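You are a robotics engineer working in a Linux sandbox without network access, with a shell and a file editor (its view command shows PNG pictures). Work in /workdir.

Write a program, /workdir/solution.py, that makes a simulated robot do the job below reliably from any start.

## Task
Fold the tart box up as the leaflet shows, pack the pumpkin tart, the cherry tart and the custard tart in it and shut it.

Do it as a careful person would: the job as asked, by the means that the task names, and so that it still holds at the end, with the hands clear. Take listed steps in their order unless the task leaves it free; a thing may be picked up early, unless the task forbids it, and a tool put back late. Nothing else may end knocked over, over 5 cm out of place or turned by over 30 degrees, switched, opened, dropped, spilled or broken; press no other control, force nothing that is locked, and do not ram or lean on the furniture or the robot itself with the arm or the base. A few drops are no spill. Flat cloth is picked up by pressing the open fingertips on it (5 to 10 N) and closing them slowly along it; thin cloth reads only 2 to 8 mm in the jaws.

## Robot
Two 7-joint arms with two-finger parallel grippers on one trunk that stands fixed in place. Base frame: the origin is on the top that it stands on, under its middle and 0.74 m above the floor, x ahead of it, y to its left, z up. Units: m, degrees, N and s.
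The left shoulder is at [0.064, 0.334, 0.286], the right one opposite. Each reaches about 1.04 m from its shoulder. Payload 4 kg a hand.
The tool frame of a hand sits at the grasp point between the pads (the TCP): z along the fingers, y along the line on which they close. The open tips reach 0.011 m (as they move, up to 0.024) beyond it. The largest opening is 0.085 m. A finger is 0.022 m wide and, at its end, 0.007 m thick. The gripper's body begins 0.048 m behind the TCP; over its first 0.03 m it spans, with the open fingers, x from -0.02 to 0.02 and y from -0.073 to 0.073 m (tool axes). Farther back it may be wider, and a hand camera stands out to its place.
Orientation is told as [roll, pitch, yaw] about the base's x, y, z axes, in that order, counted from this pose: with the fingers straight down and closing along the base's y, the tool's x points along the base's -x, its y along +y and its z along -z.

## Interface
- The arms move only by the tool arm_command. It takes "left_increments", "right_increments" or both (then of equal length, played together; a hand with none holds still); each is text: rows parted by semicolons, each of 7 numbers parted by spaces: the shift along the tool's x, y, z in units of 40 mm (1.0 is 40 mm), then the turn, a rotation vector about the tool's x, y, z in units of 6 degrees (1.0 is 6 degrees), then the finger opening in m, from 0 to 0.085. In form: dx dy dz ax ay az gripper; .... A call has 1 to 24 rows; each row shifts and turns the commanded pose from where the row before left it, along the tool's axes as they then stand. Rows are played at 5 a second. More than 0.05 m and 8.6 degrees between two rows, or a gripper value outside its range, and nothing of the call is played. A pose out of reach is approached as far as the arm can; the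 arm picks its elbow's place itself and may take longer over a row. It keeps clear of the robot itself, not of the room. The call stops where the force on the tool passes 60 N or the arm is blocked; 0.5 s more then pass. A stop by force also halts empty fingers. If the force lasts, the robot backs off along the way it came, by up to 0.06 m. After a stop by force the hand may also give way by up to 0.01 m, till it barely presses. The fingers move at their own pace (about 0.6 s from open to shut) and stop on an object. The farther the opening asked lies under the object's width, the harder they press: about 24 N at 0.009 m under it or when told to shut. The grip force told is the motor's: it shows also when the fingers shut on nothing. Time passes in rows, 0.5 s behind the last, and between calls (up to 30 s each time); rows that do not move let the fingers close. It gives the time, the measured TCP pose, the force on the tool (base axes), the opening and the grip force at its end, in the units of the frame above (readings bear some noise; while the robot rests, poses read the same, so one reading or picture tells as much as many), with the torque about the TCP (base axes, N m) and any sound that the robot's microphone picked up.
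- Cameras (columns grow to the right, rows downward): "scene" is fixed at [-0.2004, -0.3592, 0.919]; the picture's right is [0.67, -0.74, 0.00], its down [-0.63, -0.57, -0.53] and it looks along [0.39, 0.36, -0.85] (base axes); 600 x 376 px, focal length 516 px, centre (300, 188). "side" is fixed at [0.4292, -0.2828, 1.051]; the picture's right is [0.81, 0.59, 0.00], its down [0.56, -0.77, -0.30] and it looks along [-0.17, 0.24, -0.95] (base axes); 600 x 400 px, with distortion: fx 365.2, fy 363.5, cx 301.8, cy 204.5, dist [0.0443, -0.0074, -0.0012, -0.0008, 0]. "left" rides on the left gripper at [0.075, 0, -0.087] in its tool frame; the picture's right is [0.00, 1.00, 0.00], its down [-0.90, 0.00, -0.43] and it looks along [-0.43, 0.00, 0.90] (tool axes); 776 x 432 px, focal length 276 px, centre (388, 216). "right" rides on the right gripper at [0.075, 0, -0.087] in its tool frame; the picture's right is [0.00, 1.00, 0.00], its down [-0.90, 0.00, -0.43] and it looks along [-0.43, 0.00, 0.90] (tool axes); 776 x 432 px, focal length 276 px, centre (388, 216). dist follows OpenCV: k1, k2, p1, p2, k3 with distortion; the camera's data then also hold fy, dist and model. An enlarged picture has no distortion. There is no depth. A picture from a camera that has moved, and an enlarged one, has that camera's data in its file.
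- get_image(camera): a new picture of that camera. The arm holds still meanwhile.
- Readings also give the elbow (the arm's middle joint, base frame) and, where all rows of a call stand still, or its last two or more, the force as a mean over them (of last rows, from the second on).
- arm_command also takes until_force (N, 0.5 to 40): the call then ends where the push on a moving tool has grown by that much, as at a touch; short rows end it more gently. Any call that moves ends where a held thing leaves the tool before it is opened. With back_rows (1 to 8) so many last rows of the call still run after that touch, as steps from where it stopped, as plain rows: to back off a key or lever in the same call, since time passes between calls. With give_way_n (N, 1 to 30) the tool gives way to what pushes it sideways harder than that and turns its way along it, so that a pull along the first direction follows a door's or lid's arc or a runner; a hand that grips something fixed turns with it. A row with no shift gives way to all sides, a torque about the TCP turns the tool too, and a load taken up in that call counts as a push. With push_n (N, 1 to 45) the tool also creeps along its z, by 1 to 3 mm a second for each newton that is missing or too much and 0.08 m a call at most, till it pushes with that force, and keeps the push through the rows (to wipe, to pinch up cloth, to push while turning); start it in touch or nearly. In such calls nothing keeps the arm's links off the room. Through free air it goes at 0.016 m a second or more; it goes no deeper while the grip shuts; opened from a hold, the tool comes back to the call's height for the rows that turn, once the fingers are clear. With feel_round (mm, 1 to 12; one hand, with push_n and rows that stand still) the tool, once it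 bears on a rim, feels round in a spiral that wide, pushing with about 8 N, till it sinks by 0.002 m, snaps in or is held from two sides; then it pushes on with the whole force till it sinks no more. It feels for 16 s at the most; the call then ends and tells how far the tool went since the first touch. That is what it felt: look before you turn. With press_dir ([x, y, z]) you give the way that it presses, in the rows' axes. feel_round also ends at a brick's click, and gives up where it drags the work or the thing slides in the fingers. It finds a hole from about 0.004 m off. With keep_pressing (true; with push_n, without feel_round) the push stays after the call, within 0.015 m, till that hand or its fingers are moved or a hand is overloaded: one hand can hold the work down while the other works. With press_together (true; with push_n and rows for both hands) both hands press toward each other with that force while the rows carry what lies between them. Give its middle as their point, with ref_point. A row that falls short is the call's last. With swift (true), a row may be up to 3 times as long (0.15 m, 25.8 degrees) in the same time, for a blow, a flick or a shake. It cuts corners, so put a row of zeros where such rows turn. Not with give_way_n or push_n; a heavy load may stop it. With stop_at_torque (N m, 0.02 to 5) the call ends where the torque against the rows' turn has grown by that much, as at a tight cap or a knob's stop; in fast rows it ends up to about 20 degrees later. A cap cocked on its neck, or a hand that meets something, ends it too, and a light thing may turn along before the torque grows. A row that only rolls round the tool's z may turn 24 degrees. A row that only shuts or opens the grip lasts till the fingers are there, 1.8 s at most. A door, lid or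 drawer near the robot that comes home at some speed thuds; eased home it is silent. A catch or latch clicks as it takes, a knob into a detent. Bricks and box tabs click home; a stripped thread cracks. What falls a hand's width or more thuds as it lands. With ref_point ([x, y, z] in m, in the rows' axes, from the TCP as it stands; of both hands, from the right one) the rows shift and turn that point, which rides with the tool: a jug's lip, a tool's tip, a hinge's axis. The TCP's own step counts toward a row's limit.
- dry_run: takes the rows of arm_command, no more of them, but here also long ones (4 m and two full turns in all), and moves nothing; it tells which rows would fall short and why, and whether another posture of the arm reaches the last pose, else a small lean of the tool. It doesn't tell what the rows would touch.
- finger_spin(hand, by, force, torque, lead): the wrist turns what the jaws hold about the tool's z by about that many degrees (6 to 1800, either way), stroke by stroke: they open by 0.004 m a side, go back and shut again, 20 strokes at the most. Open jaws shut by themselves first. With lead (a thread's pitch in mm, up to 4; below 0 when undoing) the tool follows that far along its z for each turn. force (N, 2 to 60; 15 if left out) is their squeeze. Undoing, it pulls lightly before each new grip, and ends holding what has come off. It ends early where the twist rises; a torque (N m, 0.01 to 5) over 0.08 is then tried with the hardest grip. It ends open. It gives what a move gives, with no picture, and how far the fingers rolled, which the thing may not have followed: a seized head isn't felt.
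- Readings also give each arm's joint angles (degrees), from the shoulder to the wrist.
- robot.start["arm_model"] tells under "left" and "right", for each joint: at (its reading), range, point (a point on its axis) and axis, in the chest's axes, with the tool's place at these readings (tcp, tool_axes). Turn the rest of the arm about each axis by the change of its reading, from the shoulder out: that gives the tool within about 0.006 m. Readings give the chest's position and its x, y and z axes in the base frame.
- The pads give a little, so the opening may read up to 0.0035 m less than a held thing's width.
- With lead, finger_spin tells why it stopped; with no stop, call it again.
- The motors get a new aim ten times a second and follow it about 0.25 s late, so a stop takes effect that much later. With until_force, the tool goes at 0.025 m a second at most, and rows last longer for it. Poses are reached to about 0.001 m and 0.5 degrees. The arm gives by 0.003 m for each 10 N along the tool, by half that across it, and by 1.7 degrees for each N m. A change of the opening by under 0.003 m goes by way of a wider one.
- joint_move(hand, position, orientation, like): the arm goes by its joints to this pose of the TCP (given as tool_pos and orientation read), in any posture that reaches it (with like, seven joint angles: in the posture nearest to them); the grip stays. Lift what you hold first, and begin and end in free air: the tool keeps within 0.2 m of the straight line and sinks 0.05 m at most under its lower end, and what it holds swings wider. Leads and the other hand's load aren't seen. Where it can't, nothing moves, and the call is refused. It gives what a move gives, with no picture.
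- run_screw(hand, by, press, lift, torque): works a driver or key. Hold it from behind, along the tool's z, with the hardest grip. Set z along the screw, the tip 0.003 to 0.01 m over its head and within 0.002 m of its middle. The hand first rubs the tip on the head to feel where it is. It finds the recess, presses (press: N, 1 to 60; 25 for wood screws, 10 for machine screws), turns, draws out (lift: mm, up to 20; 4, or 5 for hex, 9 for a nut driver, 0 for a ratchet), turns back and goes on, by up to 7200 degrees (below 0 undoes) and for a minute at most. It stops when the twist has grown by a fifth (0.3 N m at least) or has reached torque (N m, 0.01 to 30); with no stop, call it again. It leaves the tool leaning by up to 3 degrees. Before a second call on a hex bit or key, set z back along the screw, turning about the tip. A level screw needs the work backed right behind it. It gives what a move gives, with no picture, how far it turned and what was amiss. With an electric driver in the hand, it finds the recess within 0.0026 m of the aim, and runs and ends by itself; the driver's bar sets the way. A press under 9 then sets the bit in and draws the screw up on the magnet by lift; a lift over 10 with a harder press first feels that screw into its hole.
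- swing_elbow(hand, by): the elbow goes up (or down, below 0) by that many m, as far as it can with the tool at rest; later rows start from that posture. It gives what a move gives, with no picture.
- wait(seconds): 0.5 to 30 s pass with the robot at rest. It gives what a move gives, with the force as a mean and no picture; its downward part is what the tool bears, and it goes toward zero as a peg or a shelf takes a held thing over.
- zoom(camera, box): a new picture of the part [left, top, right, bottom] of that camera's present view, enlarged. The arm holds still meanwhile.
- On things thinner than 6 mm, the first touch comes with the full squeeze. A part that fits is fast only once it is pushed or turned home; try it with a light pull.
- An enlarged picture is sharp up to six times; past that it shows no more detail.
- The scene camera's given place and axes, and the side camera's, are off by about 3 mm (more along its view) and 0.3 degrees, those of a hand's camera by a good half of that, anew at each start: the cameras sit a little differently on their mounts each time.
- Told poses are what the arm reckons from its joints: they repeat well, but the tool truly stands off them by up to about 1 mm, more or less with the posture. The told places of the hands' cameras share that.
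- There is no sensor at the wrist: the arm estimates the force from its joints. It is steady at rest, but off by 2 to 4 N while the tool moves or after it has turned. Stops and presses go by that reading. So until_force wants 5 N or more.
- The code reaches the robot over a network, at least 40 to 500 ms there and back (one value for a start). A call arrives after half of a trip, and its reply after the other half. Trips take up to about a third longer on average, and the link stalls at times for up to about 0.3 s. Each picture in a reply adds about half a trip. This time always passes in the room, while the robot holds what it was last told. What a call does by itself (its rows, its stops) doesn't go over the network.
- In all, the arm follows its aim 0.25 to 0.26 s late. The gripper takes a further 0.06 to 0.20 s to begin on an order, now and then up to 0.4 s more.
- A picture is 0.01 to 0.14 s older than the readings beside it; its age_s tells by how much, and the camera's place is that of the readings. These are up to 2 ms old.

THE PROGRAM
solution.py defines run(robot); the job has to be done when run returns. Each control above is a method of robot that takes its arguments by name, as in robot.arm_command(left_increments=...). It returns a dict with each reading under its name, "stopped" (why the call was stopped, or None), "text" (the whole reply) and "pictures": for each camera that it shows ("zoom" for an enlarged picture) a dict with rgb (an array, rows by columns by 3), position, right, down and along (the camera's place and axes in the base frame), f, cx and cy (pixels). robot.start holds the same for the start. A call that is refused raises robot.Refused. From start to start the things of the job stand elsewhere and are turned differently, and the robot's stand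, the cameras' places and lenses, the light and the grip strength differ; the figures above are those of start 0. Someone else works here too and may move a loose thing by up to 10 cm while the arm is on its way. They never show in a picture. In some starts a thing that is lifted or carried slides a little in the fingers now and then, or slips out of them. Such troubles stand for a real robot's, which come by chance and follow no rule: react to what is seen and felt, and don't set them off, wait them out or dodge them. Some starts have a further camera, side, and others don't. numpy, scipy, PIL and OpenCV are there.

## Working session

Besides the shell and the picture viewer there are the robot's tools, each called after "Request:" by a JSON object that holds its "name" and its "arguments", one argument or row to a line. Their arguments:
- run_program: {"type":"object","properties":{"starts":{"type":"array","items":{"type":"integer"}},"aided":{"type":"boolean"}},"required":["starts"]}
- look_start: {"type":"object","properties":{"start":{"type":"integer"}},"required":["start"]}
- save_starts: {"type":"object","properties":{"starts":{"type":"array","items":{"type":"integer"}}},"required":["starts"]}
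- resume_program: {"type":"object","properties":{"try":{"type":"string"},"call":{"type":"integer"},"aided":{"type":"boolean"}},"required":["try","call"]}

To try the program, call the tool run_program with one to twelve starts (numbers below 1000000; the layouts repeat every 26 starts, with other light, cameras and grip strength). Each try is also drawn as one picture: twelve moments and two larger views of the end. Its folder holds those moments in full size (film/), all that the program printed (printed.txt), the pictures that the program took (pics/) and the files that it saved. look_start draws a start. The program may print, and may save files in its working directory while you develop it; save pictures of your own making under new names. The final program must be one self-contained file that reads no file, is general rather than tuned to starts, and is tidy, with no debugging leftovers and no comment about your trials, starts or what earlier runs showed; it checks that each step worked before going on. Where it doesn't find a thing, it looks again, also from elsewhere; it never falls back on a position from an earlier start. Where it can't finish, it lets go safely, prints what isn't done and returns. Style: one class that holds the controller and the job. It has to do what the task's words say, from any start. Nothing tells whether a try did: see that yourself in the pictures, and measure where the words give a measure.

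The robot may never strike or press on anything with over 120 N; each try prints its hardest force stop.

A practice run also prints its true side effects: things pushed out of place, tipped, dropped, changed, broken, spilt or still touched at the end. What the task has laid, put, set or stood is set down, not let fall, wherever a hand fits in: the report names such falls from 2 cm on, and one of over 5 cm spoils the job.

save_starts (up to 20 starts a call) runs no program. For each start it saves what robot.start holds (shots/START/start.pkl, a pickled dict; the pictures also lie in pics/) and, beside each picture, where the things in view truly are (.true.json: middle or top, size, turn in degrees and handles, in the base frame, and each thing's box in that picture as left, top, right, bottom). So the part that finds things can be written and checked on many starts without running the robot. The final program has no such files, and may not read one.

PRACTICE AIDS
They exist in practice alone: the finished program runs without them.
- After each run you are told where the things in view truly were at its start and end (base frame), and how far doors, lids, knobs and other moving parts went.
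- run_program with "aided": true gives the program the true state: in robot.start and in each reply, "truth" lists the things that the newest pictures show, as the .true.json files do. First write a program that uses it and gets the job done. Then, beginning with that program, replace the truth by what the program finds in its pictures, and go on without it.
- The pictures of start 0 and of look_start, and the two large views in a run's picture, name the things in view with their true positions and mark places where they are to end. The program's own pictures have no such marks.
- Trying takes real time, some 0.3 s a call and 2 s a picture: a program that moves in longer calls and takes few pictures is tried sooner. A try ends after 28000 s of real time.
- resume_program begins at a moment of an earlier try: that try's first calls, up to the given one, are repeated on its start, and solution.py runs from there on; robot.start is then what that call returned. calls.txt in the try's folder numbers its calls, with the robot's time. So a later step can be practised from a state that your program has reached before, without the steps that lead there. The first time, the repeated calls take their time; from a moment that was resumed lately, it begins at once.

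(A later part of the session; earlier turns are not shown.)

View /workdir/pics/m.png

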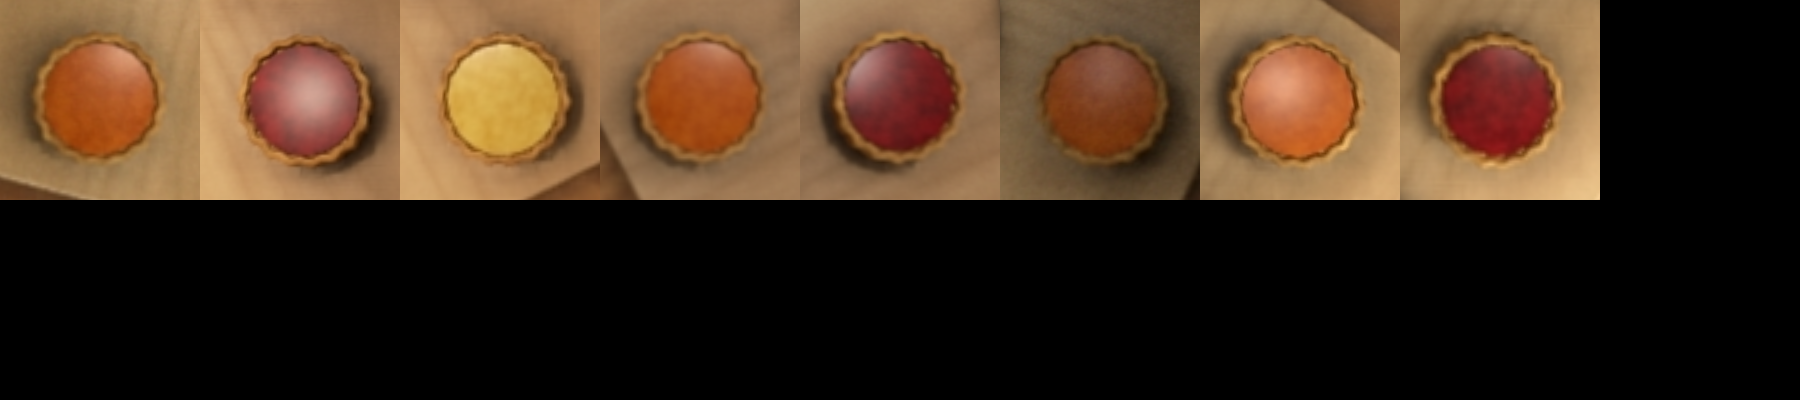

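```bash
cd /workdir; for r in 021 022 023 028 029 030; do echo == $r; cut -c1-210 runs/${r}_start16/log.txt | grep -v jmove | tail -22; done | grep -E "==|ear|squeeze|carry|curl|lift|click|spun|open|down" | cut -c1-200 | head -90
```

```text
== 021
#10 dragged tip -6.2 -8.0 134.7 F 1.0 0.9 0.7 front_wall=0 Lback_ear=1 Lfront_ear=0 Lside=0 Rback_ear=0 Rside=0 [0.284, 0.057, 0.002] 92.0 0
#20 pre tip -123.0 -20.7 10.0 F -0.9 -0.5 -0.8 front_wall=0 Lback_ear=1 Lfront_ear=0 Lside=0 Rback_ear=0 Rside=0 [0.284, 0.056, 0.001] 92.0 0
#21 40 tip -120.2 -20.9 35.7 F -0.6 0.6 -1.9 front_wall=0 Lback_ear=1 Lside=0 Rback_ear=0 Rside=0 [0.284, 0.056, 0.001] 92.0 0
#22 off tip -142.3 -19.9 32.8 F 0.5 0.7 -2.1 front_wall=0 Lback_ear=1 Lside=0 Rback_ear=0 Rside=0 [0.284, 0.056, 0.001] 92.0 0
#23 over tip -72.4 -20.7 19.2 F 0.2 -0.2 -0.8 front_wall=0 Lback_ear=1 Lside=0 Rback_ear=0 Rside=0 [0.284, 0.056, 0.001] 92.0 0
#24 held tip -72.5 -20.4 18.9 F -0.1 -0.3 -0.8 front_wall=0 Lback_ear=1 Lside=0 Rback_ear=0 Rside=0 [0.284, 0.056, 0.001] 92.0 0
#25 rel tip -115.0 -19.9 24.8 F -0.3 0.3 -1.2 front_wall=0 Lback_ear=1 Lside=0 Rback_ear=0 Rside=0 [0.284, 0.056, 0.001] 92.0 0
#38 pre tip 136.6 -19.0 -0.6 F 25.5 -4.6 4.5 front_wall=0 Lback_ear=1 Lside=0 Rback_ear=0 [0.285, 0.057, 0.001] 92.0 0
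#39 40 tip 126.8 -18.4 26.1 F 13.7 -1.1 2.3 front_wall=0 Lback_ear=1 Lside=0 Rback_ear=0 Rside=40 [0.284, 0.056, 0.001] 92.0 0
#40 off tip 142.1 -19.2 33.4 F 1.5 -1.2 2.3 front_wall=0 Lback_ear=1 Lside=0 Rback_ear=0 Rside=16 [0.284, 0.056, 0.001] 92.0 0
#41 over tip 77.9 -19.1 19.4 F 11.3 -0.8 3.3 Lback_ear=1 Lside=0 Rback_ear=-2 Rfront_ear=-2 Rside=136 [0.285, 0.056, 0.001] 92.0 0
#42 held tip 77.1 -19.3 19.4 F 10.8 -2.2 3.1 Lback_ear=1 Lside=0 Rback_ear=-6 Rfront_ear=-6 Rside=137 [0.285, 0.056, 0.001] 92.0 0
#43 rel tip 115.6 -19.9 25.0 F -0.4 -0.2 -0.1 Lback_ear=1 Lside=0 Rback_ear=-1 Rfront_ear=-1 Rside=82 [0.285, 0.056, 0.001] 92.0 0
#54 ear peak tip 56.6 -58.2 14.2 F -0.2 -1.1 -2.3 Lback_ear=1 Lside=0 Rback_ear=-1 Rfront_ear=140 Rside=79 [0.285, 0.056, 0.002] 92.0 0
#57 ear rel tip 63.9 -98.7 135.8 F -0.1 -0.3 -0.1 Lback_ear=1 Lside=0 Rback_ear=-1 Rfront_ear=82 Rside=78 [0.285, 0.057, 0.002] 92.0 0
#67 ear peak tip -56.4 -57.9 14.0 F -0.8 -0.8 -1.5 Lside=0 Rback_ear=-1 Rfront_ear=82 Rside=78 [0.285, 0.057, 0.002] 92.0 0
#70 ear rel tip -64.2 -98.7 135.8 F 0.2 -0.2 -2.2 Lback_ear=1 Lside=0 Rback_ear=-1 Rfront_ear=82 Rside=78 [0.285, 0.057, 0.002] 92.0 0
#80 ear peak tip -56.8 57.4 14.2 F -0.2 1.4 -1.5 Lback_ear=1 Lside=0 Rback_ear=-1 Rfront_ear=82 Rside=78 [0.286, 0.057, 0.002] 92.0 0
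#83 ear rel tip -63.2 96.6 135.9 F -0.1 -0.1 -1.7 Lback_ear=1 Rback_ear=-1 Rfront_ear=82 Rside=78 [0.286, 0.057, 0.002] 92.0 0
== 022
#10 dragged tip -2.1 -9.8 132.6 F 0.1 1.1 1.3 Lback_ear=0 Rback_ear=0 [0.277, 0.081, 0.002] 93.0 0
#20 pre tip -135.8 -29.7 -0.4 F -19.5 -2.5 6.6 Lback_ear=0 Rback_ear=0 [0.277, 0.081, 0.001] 93.0 0
#21 40 tip -127.3 -29.6 24.8 F -10.6 -1.9 1.4 Lback_ear=0 Lside=38 Rback_ear=0 [0.277, 0.081, 0.001] 93.0 0
#22 off tip -142.6 -29.7 33.0 F 0.4 0.6 1.1 Lback_ear=0 Lside=16 Rback_ear=0 [0.277, 0.081, 0.001] 93.0 0
#23 over tip -78.9 -30.0 18.1 F -8.4 -0.7 3.7 Lback_ear=-2 Lfront_ear=-2 Lside=136 Rback_ear=0 [0.278, 0.081, 0.001] 93.0 0
#24 held tip -78.2 -30.3 18.2 F -8.2 -1.1 3.3 Lback_ear=-5 Lfront_ear=-5 Lside=137 Rback_ear=0 [0.278, 0.081, 0.001] 93.0 0
#25 rel tip -116.2 -29.6 24.5 F 0.4 -0.3 0.3 Lback_ear=-1 Lfront_ear=-1 Lside=81 Rback_ear=0 [0.278, 0.081, 0.001] 93.0 0
#37 pre tip 136.6 -38.9 -0.6 F 28.0 -4.9 5.0 Lback_ear=-1 Lfront_ear=-1 Lside=81 Rback_ear=0 [0.278, 0.082, 0.001] 93.0 0
#38 40 tip 126.6 -38.5 26.1 F 15.8 0.5 7.5 Lback_ear=-1 Lfront_ear=-1 Lside=81 Rback_ear=0 Rside=41 [0.278, 0.081, 0.001] 93.0 0
#39 off tip 142.4 -39.3 32.4 F 2.8 -0.6 2.6 Lback_ear=-1 Lfront_ear=-1 Lside=81 Rback_ear=0 Rside=16 [0.278, 0.081, 0.001] 93.0 0
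#40 over tip 78.4 -38.7 18.5 F 12.2 -0.3 5.7 Lback_ear=-1 Lfront_ear=-1 Lside=81 Rback_ear=-3 Rfront_ear=-3 Rside=136 [0.278, 0.081, 0.001] 93.0 0
#41 held tip 76.8 -39.0 18.6 F 12.5 -0.9 6.3 Lback_ear=-1 Lfront_ear=-1 Lside=81 Rback_ear=-9 Rfront_ear=-9 Rside=139 [0.279, 0.081, 0.001] 93.0 0
#42 rel tip 115.7 -39.1 24.4 F 2.2 -0.6 0.9 Lback_ear=-1 Lfront_ear=-1 Lside=81 Rback_ear=-1 Rfront_ear=-1 Rside=83 [0.279, 0.081, 0.001] 93.0 0
#53 ear peak tip 58.8 -53.1 14.3 F 0.6 -2.2 2.2 Lback_ear=-1 Lside=81 Rback_ear=-1 Rfront_ear=148 Rside=78 [0.279, 0.082, 0.002] 93.0 0
#56 ear rel tip 59.6 -94.8 136.0 F 0.4 0.1 2.7 Lback_ear=-1 Lfront_ear=-1 Lside=81 Rback_ear=-1 Rfront_ear=85 Rside=77 [0.279, 0.082, 0.002] 93.0 0
#66 ear peak tip -59.1 -53.3 13.8 F 0.7 -1.1 -0.8 Lback_ear=-1 Lfront_ear=150 Lside=78 Rback_ear=-1 Rfront_ear=85 Rside=77 [0.279, 0.082, 0.002] 93.0 0
#69 ear rel tip -60.2 -94.6 136.0 F 0.1 0.5 -1.7 Lback_ear=-1 Lfront_ear=86 Lside=76 Rback_ear=-1 Rfront_ear=85 Rside=77 [0.279, 0.082, 0.002] 93.0 0
#79 ear peak tip -61.0 52.0 14.6 F 1.2 0.9 -1.2 Lback_ear=153 Lfront_ear=86 Lside=78 Rback_ear=-1 Rfront_ear=85 Rside=77 [0.279, 0.082, 0.002] 93.0 0
#82 ear rel tip -59.8 90.5 135.1 F 0.3 0.3 0.4 Lback_ear=88 Lfront_ear=86 Lside=78 Rback_ear=-1 Rfront_ear=85 Rside=77 [0.28, 0.081, 0.002] 93.0 0
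== 023
#3 ear peak tip 60.5 53.2 14.5 F -1.2 2.8 1.4 Lback_ear=88 Lfront_ear=86 Lside=78 Rback_ear=151 Rfront_ear=85 Rside=78 [0.28, 0.082, 0.002] 93.0 0
#4 ear rel tip 60.1 94.7 100.4 F 0.2 -0.1 0.1 Lback_ear=88 Lfront_ear=86 Lside=78 Rback_ear=81 Rfront_ear=85 Rside=78 [0.28, 0.082, 0.002] 93.0 0
#13 down tip -9.0 -182.4 -0.3 F -7.0 5.4 18.2 Lback_ear=88 Lfront_ear=86 Lside=78 Rback_ear=81 Rfront_ear=85 Rside=78 [0.28, 0.082, 0.001] 93.0 0
#14 pre tip -8.1 -176.0 -0.1 F -2.2 -7.7 12.5 Lback_ear=88 Lfront_ear=86 Lside=78 Rback_ear=81 Rfront_ear=85 Rside=78 [0.28, 0.082, 0.001] 93.0 0
#15 lift tip -8.6 -173.6 10.7 F 0.6 -9.6 -0.1 front_wall=4 inner_wall=3 Lback_ear=88 Lfront_ear=86 Lside=78 Rback_ear=81 Rfront_ear=85 Rside=78 wall_top=3 [0.28, 0.082, 0.001] 93.0 0
#16 lift tip -9.1 -168.3 29.3 F -1.0 -9.5 0.7 front_wall=10 inner_wall=10 Lback_ear=88 Lfront_ear=86 Lside=78 Rback_ear=81 Rfront_ear=85 Rside=78 wall_top=11 [0.28, 0.082, 0.001] 93.0 0
#17 lift tip -9.4 -156.7 44.4 F -1.9 -6.2 2.0 front_wall=12 inner_wall=14 Lback_ear=88 Lfront_ear=86 Lside=78 Rback_ear=81 Rfront_ear=85 Rside=78 wall_top=28 [0.28, 0.082, 0.001] 93.0 0
#18 off tip -9.7 -195.4 46.2 F -1.7 0.8 0.0 inner_wall=-0 Lback_ear=88 Lfront_ear=86 Lside=78 Rback_ear=81 Rfront_ear=85 Rside=78 wall_top=8 [0.28, 0.082, 0.001] 93.0 0
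== 028
#3 down tip -10.3 -181.1 -0.3 F -1.0 -0.0 1.3 Lback_ear=88 Lfront_ear=86 Lside=78 Rback_ear=81 Rfront_ear=85 Rside=78 [0.28, 0.082, 0.001] 93.0 0
#4 lift tip -9.3 -163.4 39.3 F -0.2 -8.4 1.3 front_wall=15 inner_wall=13 Lback_ear=88 Lfront_ear=86 Lside=78 Rback_ear=81 Rfront_ear=85 Rside=78 wall_top=14 [0.28, 0.082, 0.001] 93.0 0
#5 curl tip -9.9 -144.3 38.1 F -0.0 -3.5 1.1 front_wall=6 inner_wall=16 Lback_ear=88 Lfront_ear=86 Lside=78 Rback_ear=81 Rfront_ear=85 Rside=78 wall_top=53 [0.28, 0.082, 0.001] 93.0 0
#6 curl tip -9.9 -129.8 35.3 F 0.6 -4.3 2.0 front_wall=9 inner_wall=15 Lback_ear=88 Lfront_ear=86 Lside=78 Rback_ear=81 Rfront_ear=85 Rside=78 wall_top=69 [0.28, 0.082, 0.001] 93.0 0
#7 carry tip -10.0 -99.9 52.2 F -1.0 -4.0 1.6 front_wall=45 inner_wall=13 Lback_ear=88 Lfront_ear=86 Lside=78 Rback_ear=81 Rfront_ear=85 Rside=78 wall_top=76 [0.28, 0.082, 0.001] 93.0 0
#8 carry tip -10.1 -70.3 51.7 F 0.2 -2.1 3.6 front_wall=78 inner_wall=12 Lback_ear=88 Lfront_ear=101 Lside=78 Rback_ear=81 Rfront_ear=99 Rside=78 wall_top=73 [0.28, 0.082, 0.001] 93.0 0
#9 carry tip -9.7 -60.4 48.1 F -0.3 -0.1 5.1 front_wall=90 inner_wall=12 Lback_ear=88 Lfront_ear=116 Lside=82 Rback_ear=81 Rfront_ear=115 Rside=82 wall_top=71 [0.28, 0.082, 0.001] 93.0 0
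#10 spun tip -8.8 -49.9 47.8 F 2.1 -1.8 2.9 front_wall=92 inner_wall=12 Lback_ear=88 Lfront_ear=116 Lside=83 Rback_ear=81 Rfront_ear=114 Rside=83 wall_top=70 [0.28, 0.082, 0.001] 93.0 0
#11 opened tip -9.4 -66.3 47.6 F 0.2 0.1 4.6 front_wall=87 inner_wall=14 Lback_ear=88 Lfront_ear=104 Lside=83 Rback_ear=81 Rfront_ear=102 Rside=84 wall_top=72 [0.281, 0.081, 0.001] 93.0 0
#12 squeeze tip -9.3 -60.0 37.3 F -0.6 -1.0 10.2 front_wall=91 inner_wall=18 Lback_ear=88 Lfront_ear=108 Lside=90 Rback_ear=81 Rfront_ear=106 Rside=89 wall_top=80 [0.281, 0.081, 0.001] 93.0 0
#14 squeeze tip -9.3 -64.6 22.1 F -0.1 0.6 5.3 front_wall=90 inner_wall=36 Lback_ear=88 Lfront_ear=92 Lside=90 Rback_ear=81 Rfront_ear=92 Rside=90 wall_top=97 [0.281, 0.081, 0.001] 93.0 0
#15 squeeze tip -9.2 -69.0 18.7 F -0.0 1.5 11.2 front_wall=90 inner_wall=56 Lback_ear=88 Lfront_ear=91 Lside=90 Rback_ear=81 Rfront_ear=90 Rside=90 wall_top=98 [0.281, 0.081, 0.001] 93.0 0
#16 squeeze tip -9.2 -70.4 19.1 F -0.1 6.0 11.0 front_wall=88 inner_wall=62 Lback_ear=88 Lfront_ear=90 Lside=90 Rback_ear=81 Rfront_ear=90 Rside=90 wall_top=96 [0.281, 0.081, 0.001] 93.0 0
#17 squeeze tip -9.2 -70.6 19.1 F 2.7 4.2 5.4 front_wall=88 inner_wall=63 Lback_ear=88 Lfront_ear=90 Lside=90 Rback_ear=81 Rfront_ear=90 Rside=90 wall_top=95 [0.281, 0.081, 0.001] 93.0 0
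#20 open tip -9.1 -70.5 20.3 F 2.1 1.3 1.7 back_wall=0 front_wall=87 inner_wall=57 Lback_ear=88 Lfront_ear=89 Lside=89 Rback_ear=80 Rfront_ear=89 Rside=89 wall_top=87 [0.281, 0.081, 0.001] 93.0 0
#21 up tip -10.3 -74.5 95.1 F 1.9 -0.5 -0.3 back_wall=0 front_wall=52 inner_wall=36 Lback_ear=88 Lfront_ear=86 Lside=82 Rback_ear=80 Rfront_ear=85 Rside=83 wall_top=55 [0.281, 0.081, 0.001] 93.0 0
== 029
#2 down tip -7.7 -61.4 5.3 F 1.0 -0.1 4.5 front_wall=91 inner_wall=45 Lback_ear=88 Lfront_ear=93 Lside=92 Rback_ear=81 Rfront_ear=93 Rside=92 wall_top=98 [0.281, 0.081, 0.001] 93.0 0
#3 squeeze tip -8.0 -73.2 6.4 F 2.7 -4.2 3.6 back_wall=0 front_wall=90 inner_wall=109 Lback_ear=88 Lfront_ear=90 Lside=88 Rback_ear=81 Rfront_ear=90 Rside=88 wall_top=71 [0.281, 0.081, 0.001] 93.0 0
#4 open tip -8.0 -73.4 6.5 F 1.5 -0.7 0.1 back_wall=0 front_wall=90 inner_wall=105 Lback_ear=88 Lfront_ear=90 Lside=88 Rback_ear=81 Rfront_ear=90 Rside=88 wall_top=74 [0.281, 0.081, 0.001] 93.0 0
#5 up tip -9.0 -70.9 94.5 F 1.0 -0.8 -0.3 back_wall=0 front_wall=90 inner_wall=104 Lback_ear=88 Lfront_ear=90 Lside=88 Rback_ear=80 Rfront_ear=90 Rside=88 wall_top=74 [0.281, 0.081, 0.001] 93.0 0
== 030
heard: click, click ['stopped', 'text', 'time', 'left_tool_pos', 'left_orientation', 'left_force', 'left_still pressing with', 'left_torque', 'left_grip_width', 'left_finger_force', 'left_joint angles
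#4 seated tip -9.2 -73.2 85.5 F -0.5 -1.2 -0.2 front_wall=89 inner_wall=97 Lback_ear=88 Lfront_ear=90 Lside=88 Rback_ear=80 Rfront_ear=90 Rside=88 wall_top=82 [0.281, 0.081, 0.002] 93.0 0
```

```bash
cd /workdir; cat dev/e10.py | head -30; cat dev/e11.py; cat dev/e12.py | head -20; sed -n 1,3p runs/044_start16/calls.txt | cut -c1-300
```

```text
def run(robot):
    d=Ops(robot); d.look(); h='right'
    RW=d.Rv(-90); R=d.Rv(0)
    def at(y,z): return (tcp(d.W(-10,y-11,z),RW,OT),RW,0)
    def C(y,z,w=0): return (tcp(d.W(-10,y,z),R,[0,0,tip(w/1000)]),R,w/1000)
    d.go(h,at(-170,20),at(-170,4)); d.go(h,at(-170,-5),until_force=6); d.log(h,'down')
    z0=d.L(d.cmd[h][0]+RW@OT)[2]+.1
    d.go(h,at(-164,z0),at(-156,z0),at(-156,z0+5),at(-155,z0+12),at(-153,20),at(-150,28),at(-146,36),step=.008); d.log(h,'lift')
    d.go(h,at(-139,38),at(-130,36),step=.01); d.log(h,'curl')
    d.go(h,at(-122,34),at(-115,34),step=.01); d.log(h,'curl')
    for aa in ((48,56,66,76),(88,98,108),(115,120)):
        d.go(h,*[at(-76.5-51*np.cos(a)+2,1.5+51*np.sin(a)) for a in np.radians(aa)]); d.log(h,'carry')
    pass
    d.go(h,C(-50,46),turn=8.4); d.log(h,'spun')
    d.go(h,C(-56,47,12),C(-62,47,24),C(-69,47,36),C(-69,47,36)); d.log(h,'opened')
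    pass
    def S(w,z,ya=-79): return C(ya+w/2,z,w)
    for pts in (((36,41,-86),(36,38,-81),(36,34)),((32,27),(28,21)),((24,15),(20.5,13)),((0,13),(0,14),(0,15)),((0,17),(0,19))):
        r_=d.go(h,*[S(*p) if p[0]>9 else (S(9.7,p[1])[0]-Z*.0003,R,0) for p in pts],quiet=False); d.log(h,'squeeze')
    d.snap('squeezed')
    d.go(h,(None,None,.03),(None,None),(None,None)); d.log(h,'open')
    d.up(h,.12); d.log(h,'up'); d.snap('done')
def run(robot):
    d=Ops(robot); d.look(); h='right'; R=d.Rv(0)
    def C(y,z,w=0): return (tcp(d.W(-10,y,z),R,[0,0,tip(w/1000)]),R,w/1000)
    d.cmd[h]=C(-69,47,36)[:2]; d.grip[h]=.036
    def S(w,z,ya=-79): return C(ya+w/2,z,w)
    def Q(y,z): return (tcp(d.W(-10,y,z),R,[0,0,tip(.015)]),R,0)
    d.go(h,S(36,41,-86),S(36,38,-81),S(36,32),S(36,26),S(32,20),S(32,12),S(32,5)); d.log(h,'down')
    d.go(h,S(26,5),S(20,5),Q(-71,5),Q(-72,5),Q(-72,5),quiet=False); d.log(h,'squeeze')
    for y,z in ((-75,5),(-78,5),(-76,9),(-76,13),(-76,17),(-75,21)):
        if d.T['inner wall']['now']>80: break
        d.go(h,Q(y,z),Q(y,z),quiet=False); d.log(h,'squeeze')
    d.go(h,(None,None,.03),(None,None),(None,None)); d.log(h,'open')
    d.up(h,.12); d.log(h,'up'); d.snap('done')
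def run(robot):
    d=Ops(robot); d.look(); h='right'; R=d.Rv(0)
    d.go(h,d.T_(-10,-73,52,R)); r=d.go(h,d.T_(-10,-73,35,R),until_force=25); d.log(h,'seat'); print(r['text'],[k for k in r])
    d.rise('left','right'); d.log(h,'seated')
    RL=frame(-Z,[1,.5,0]); R=frame(-Z,rot(Z,150)@[1,0,0])
    d.move(left=[(np.array([.36,.3,.14]),RL)])
    d.go(h,d.T_(0,105,80,R,.085))
    d.press(h,0,105,R,16,g=.085,keep=False)
    p=d.cmd[h][0]; q=np.array([.23,.115,p[2]])
    d.go(h,(q,R),(q,rot(Z,-90)@R),(q,rot(Z,-184)@R),(np.array([.255,.095,p[2]]),None),push_n=16,step=.015,turn=8)
    d.rise(h); d.look(); d.log(h,'turned')
    A,Bk=d.Rv(0),d.Rv(180)
    d.move(left=[d.T_(-35,205,70,d.Rv(180,(-.15,0)))],right=[d.T_(130,205,70,A)])
    d.press('left',-35,205,d.Rv(180,(-.15,0))); d.look()
    d.flap('right',A,(79.6,205),(1,0),32.7,142,12)
    d.rise('left','right',z=.09)
    d.move(right=[d.T_(35,205,70,d.Rv(0,(.15,0)))],left=[d.T_(-130,205,70,Bk)])
    d.press('right',35,205,d.Rv(0,(.15,0))); d.look()
    d.flap('left',Bk,(-79.6,205),(-1,0),32.7,142,12)
    d.rise('left','right',z=.09)
1 0.3 s get_image
2 9.5 s joint_move
3 13.6 s joint_move
```

```bash
cd /workdir; ls; ls src dev tools; wc -l src/* dev/*.py tools/*; cat src/a_head.py
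```

```text
__pycache__
data
dev
last
pics
runs
shots
solution.py
src
start0
tools
dev:
e1.py
e10.py
e11.py
e12.py
e13.py
e14.py
e15.py
e16.py
e17.py
e18.py
e19.py
e2.py
e20.py
e21.py
e3.py
e4.py
e5.py
e6.py
e7.py
e8.py
e9.py
front_a.py
front_b.py
lib.py
mk.sh
ops.py
s1.py

src:
a_head.py
b_ctl.py
d_see.py

tools:
_built.py
base.py
geom.py
grip.py
last.sh
layouts.py
mos.py
rect.py
summ.py
sweep.py
t_flat.py
t_map.py
t_mean.py
t_tart.py
   248 src/a_head.py
    21 src/b_ctl.py
   273 src/d_see.py
    16 dev/e1.py
    22 dev/e10.py
    13 dev/e11.py
    25 dev/e12.py
    18 dev/e13.py
    26 dev/e14.py
    19 dev/e15.py
    32 dev/e16.py
    11 dev/e17.py
    73 dev/e18.py
    45 dev/e19.py
    16 dev/e2.py
    45 dev/e20.py
    22 dev/e21.py
    33 dev/e3.py
    33 dev/e4.py
    34 dev/e5.py
    32 dev/e6.py
    16 dev/e7.py
    17 dev/e8.py
    18 dev/e9.py
    22 dev/front_a.py
    13 dev/front_b.py
   137 dev/lib.py
   117 dev/ops.py
    23 dev/s1.py
   542 tools/_built.py
    35 tools/base.py
    19 tools/geom.py
    18 tools/grip.py
     2 tools/last.sh
    25 tools/layouts.py
     6 tools/mos.py
    22 tools/rect.py
    15 tools/summ.py
    41 tools/sweep.py
    11 tools/t_flat.py
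    22 tools/t_map.py
    18 tools/t_mean.py
    21 tools/t_tart.py
  2217 total
"""Folds the tart box, packs the pumpkin, cherry and custard tarts in it and shuts it.

Lengths are in mm and angles in degrees; metres appear only in the robot's own calls.
The box frame lies under the middle of the box's floor: X points to a side wall, Y to
the lid, Z up. A box pose is (x, y, yaw) in the robot's base frame.
"""
import functools
import itertools
from collections import namedtuple

import cv2
import numpy as np
from scipy import ndimage, sparse
from scipy.sparse import csgraph
from scipy.spatial.transform import Rotation

HANDS = ('left', 'right')
OTHER = {'left': 'right', 'right': 'left'}
UP = np.array([0.0, 0.0, 1.0])

# ---------------------------------------------------------------- the robot
FINGERS_DOWN = np.diag([-1.0, 1.0, -1.0])
UPPER_ARM, FOREARM, WRIST = 421.0, 314.0, 309.0
TABLE_HEIGHT = 740.0
MAST = ((0, 0, 0), (0, 0, 60), 44), ((35, 0, 80), (-60, 0, 150), 40), ((-25, 0, 120), (-110, 0, 800), 32)

# ---------------------------------------------------------------- the things
CARD = 3.0
TART_RADIUS, TART_HEIGHT, TART_PITCH = 26.5, 18.0, 86.0
BOARD = (260.0, 130.0, 10.0)
TARTS = ('pumpkin', 'cherry', 'custard')


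def mirrored(name, parent, corners):
    """A panel on the +X side and its twin on the -X side."""
    return {(name, s): (parent if isinstance(parent, str) else (parent[0], s), [(s * x, y) for x, y in corners])
            for s in (1, -1)}


# Each panel: its parent and its outline in the flat blank, beginning with its crease.
PANELS = {
    'floor': (None, [(-84, -76.5), (84, -76.5), (84, 76.5), (-84, 76.5)]),
    **mirrored('side', 'floor', [(84, 73.4), (84, -73.4), (125.2, -73.4), (125.2, 73.4)]),
    **mirrored('front ear', ('side',), [(123.3, -73.4), (87.2, -73.4), (87.2, -126.5), (113.3, -126.5),
                                        (123.3, -106.5)]),
    **mirrored('back ear', ('side',), [(123.3, 73.4), (87.2, 73.4), (87.2, 121.5), (113.3, 121.5), (123.3, 101.5)]),
    'front': ('floor', [(-85.5, -76.5), (85.5, -76.5), (85.5, -117.8), (-85.5, -117.8)]),
    'rim': ('front', [(-81.5, -117.8), (81.5, -117.8), (81.5, -124.5), (-81.5, -124.5)]),
    'inner': ('rim', [(-81.5, -124.5), (81.5, -124.5), (78.5, -164), (-78.5, -164)]),
    'back': ('floor', [(-84, 76.5), (84, 76.5), (84, 117.4), (-84, 117.4)]),
    'lid': ('back', [(-79.6, 117.4), (79.6, 117.4), (79.6, 260.3), (-79.6, 260.3)]),
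    **mirrored('wing', 'lid', [(79.6, 255), (79.6, 124), (88, 125.7), (100, 138), (112.3, 159), (112.3, 241.5)]),
    'flap': ('lid', [(-74.8, 260.3), (74.8, 260.3), (62.7, 293.4), (-62.7, 293.4)]),
}
CREASES = [name for name in PANELS if name != 'floor']
SLOTS = [[(s * 28, -72), (s * 65, -72), (s * 65, -67.5), (s * 28, -67.5)] for s in (1, -1)]
TABS = (28, 65)

# The map of the table top: its corner in the base frame, its cell and its shape.
MAP_CORNER, MAP_CELL, MAP_SHAPE = np.array([-240.0, -780.0]), 3.0, (340, 520)

# A hand's place: the TCP, the tool's axes as columns, and the finger opening.
Place = namedtuple('Place', 'point axes grip')
# A picture: colours, where the robot hides nothing, and the camera's data.
View = namedtuple('View', 'hand colour clear origin axes focal centre')
# Edge samples as one view shows them: their index, base-frame point, pixel, outward image normal,
# pixels per mm, and the width in pixels of the card's dark cut face beyond them.
Edges = namedtuple('Edges', 'index point pixel across scale band')


class Trouble(Exception):
    """A step did not come off."""


def unit(v):
    v = np.asarray(v, float)
    return v / np.maximum(np.linalg.norm(v, axis=-1, keepdims=True), 1e-9)


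def wrap(angle):
    return (np.asarray(angle) + 180.0) % 360.0 - 180.0


def heading(angle):
    """The level unit vector at this angle."""
    a = np.radians(angle)
    return np.stack([np.cos(a), np.sin(a), np.zeros_like(a)], -1)


def bearing(v):
    return np.degrees(np.arctan2(v[..., 1], v[..., 0]))


def turn(axis, angle):
    return Rotation.from_rotvec(np.multiply.outer(np.radians(angle), axis)).as_matrix()


def placed(points, pose):
    """Box-frame points in the base frame; with many poses, one set for each."""
    pose = np.asarray(pose, float)
    shift = pose * (1, 1, 0)
    return np.asarray(points, float) @ np.swapaxes(turn(UP, pose[..., 2]), -1, -2) + (
        shift[..., None, :] if pose.ndim > 1 else shift)


def in_box(points, pose):
    """Base-frame points in the box frame."""
    return (np.asarray(points, float) - pose * np.array([1, 1, 0])) @ turn(UP, pose[2])


def along_outline(corners, step):
    """Points along a convex outline, and the outward normal at each."""
    corners = np.array([(x, y, 0.0) for x, y in corners])
    points, normals = [], []
    for a, b in zip(corners, np.roll(corners, -1, 0)):
        count = max(1, int(round(np.linalg.norm(b - a) / step)))
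        normal = unit(np.cross(b - a, UP))
        normal *= np.sign(normal @ (a - corners.mean(0)))
        points += [a + (b - a) * (i + 0.5) / count for i in range(count)]
        normals += [normal] * count
    return np.array(points), np.array(normals)


@functools.lru_cache(None)
def half_planes(corners):
    middles, normals = along_outline(corners, 1e6)
    return normals[:, :2].T, (middles * normals).sum(1)


def outside_by(corners, points):
    """How far points lie outside a convex outline (below 0: inside)."""
    normals, offsets = half_planes(tuple(corners))
    return (points[..., :2] @ normals - offsets).max(-1)


def segment_gap(a, b, c, d):
    """The least distance between the segments ab and cd."""
    u, v, w = b - a, d - c, a - c
    uu, uv, vv, uw, vw = ((p * q).sum(-1) for p, q in ((u, u), (u, v), (v, v), (u, w), (v, w)))
    s = np.clip((uv * vw - vv * uw) / np.maximum(uu * vv - uv * uv, 1e-6), 0, 1)
    t = np.clip((uv * s + vw) / np.maximum(vv, 1e-6), 0, 1)
    s = np.clip((uv * t - uw) / np.maximum(uu, 1e-6), 0, 1)
    return np.linalg.norm(w + s[..., None] * u - t[..., None] * v, axis=-1)


def tip_length(grip):
    """How far the fingertips reach beyond the TCP at this opening."""
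    return np.sqrt(57.05 ** 2 - (grip / 2 - 5) ** 2) - 32


def tips_at(x, y, z, facing, lean=(0, 0), grip=0.0):
    """Fingertips at a point, the camera toward `facing`, the wrist shifted by the slope `lean`."""
    down = unit([-lean[0], -lean[1], -1])
    ahead = heading(facing)
    ahead = unit(ahead - down * (ahead @ down))
    axes = np.column_stack([ahead, np.cross(down, ahead), down])
    return Place(np.array([x, y, z], float) - down * tip_length(grip), axes, grip)


def fingertips(place):
    return place.point + place.axes[:, 2] * tip_length(place.grip)


def raised(place, by):
    return place._replace(point=place.point + UP * by)


def panel_frames(folds):
    """For each panel the turn and shift that take it from the flat blank to its place."""
    frames = {'floor': (np.eye(3), np.zeros(3))}
    for name in CREASES:
        pivot, axis = CREASE_LINES[name]
        spin, shift = frames[PANELS[name][0]]
        fold = turn(axis, folds[name])
        frames[name] = (spin @ fold, shift + spin @ (pivot - fold @ pivot))
    return frames


def crease_line(name):
    middles, normals = along_outline(PANELS[name][1], 1e6)
    return middles[0] + UP * CARD / 2, np.cross(-normals[0], UP)


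CREASE_LINES = {name: crease_line(name) for name in CREASES}


def edge_samples():
    """Points on the panels' edges: panel, point, outward normal, and the crease there (-1: a cut edge)."""
    names, rows = list(PANELS), []
    for index, (name, (parent, corners)) in enumerate(PANELS.items()):
        for point, normal in zip(*along_outline(corners, 5.0)):
            beyond = [other for other in names if outside_by(PANELS[other][1], point + 0.7 * normal) < 0]
            if name == 'inner' and normal[1] < -0.9 and TABS[0] - 3 < abs(point[0]) < TABS[1] + 3:
                continue
            if not beyond:
                rows.append((index, point, normal, -1))
            elif beyond[0] == parent or PANELS[beyond[0]][0] == name:
                rows.append((index, point, normal, CREASES.index(name if beyond[0] == parent else beyond[0])))
    for corners in SLOTS:
        rows += [(0, point, -normal, -1) for point, normal in zip(*along_outline(corners, 5.0))]
    return [np.array(column) for column in zip(*rows)]


EDGE_PANEL, EDGE_POINT, EDGE_NORMAL, EDGE_CREASE = edge_samples()


def lineage(name):
    return [] if name == 'floor' else [name] + lineage(PANELS[name][0])


# CARRIES[panel, crease]: the panel moves when this crease folds.
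CARRIES = np.array([[crease in lineage(name) for crease in CREASES] for name in PANELS])


def card_points(folds, step=20.0, filled=False):
    """Points on the card in the box frame: along the panels' edges, or all over them."""
    frames, points = panel_frames(folds), []
    for name, (_, corners) in PANELS.items():
        flat = np.vstack([along_outline(corners, step)[0], [(x, y, 0) for x, y in corners]])
        if filled:
            low, high = flat.min(0), flat.max(0)
            grid = np.array(list(itertools.product(np.arange(low[0], high[0], step), np.arange(low[1], high[1], step),
                                                   [0.0])))
            flat = np.vstack([flat, grid[outside_by(corners, grid) < -5]])
        points.append((flat + UP * CARD / 2) @ frames[name][0].T + frames[name][1])
    return np.vstack(points)


def lid_point(back, lid, along, inward=0.0):
    """(Y, Z) of a point `along` the lid from its crease and `inward` of its face."""
    a, b = np.radians([back, back + lid])
    return (76.5 + 40.9 * np.cos(a) + along * np.cos(b) - inward * np.sin(b),
            1.5 + 40.9 * np.sin(a) + along * np.sin(b) + inward * np.cos(b))


def hand_blocks(grip):
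    """The gripper as blocks (low corner, high corner) in its tool frame; the last ones are its cameras."""
    half, tip = grip / 2, tip_length(grip)
    finger = [((-11.5, half, tip - 38), (11.5, half + 8, tip)),
              ((-13, half, tip - 50), (13, half + 14, tip - 8)),
              ((-19, half * 0.75, tip - 56), (19, half + 22, tip - 38)),
              ((-20, 0, -90), (20, 58 + half / 3, -53)),
              ((-19, half * 0.55, -60), (19, 36 + half * 0.9, tip - 52))]
    twin = [((x0, -y1, z0), (x1, -y0, z1)) for (x0, y0, z0), (x1, y1, z1) in finger]
    return np.array(finger + twin + [((-58, -44, -170), (38, 44, -84)), ((30, -18, -120), (100, 18, -84)),
                                     ((28, -49, -164), (80, 49, -120))], float)
```

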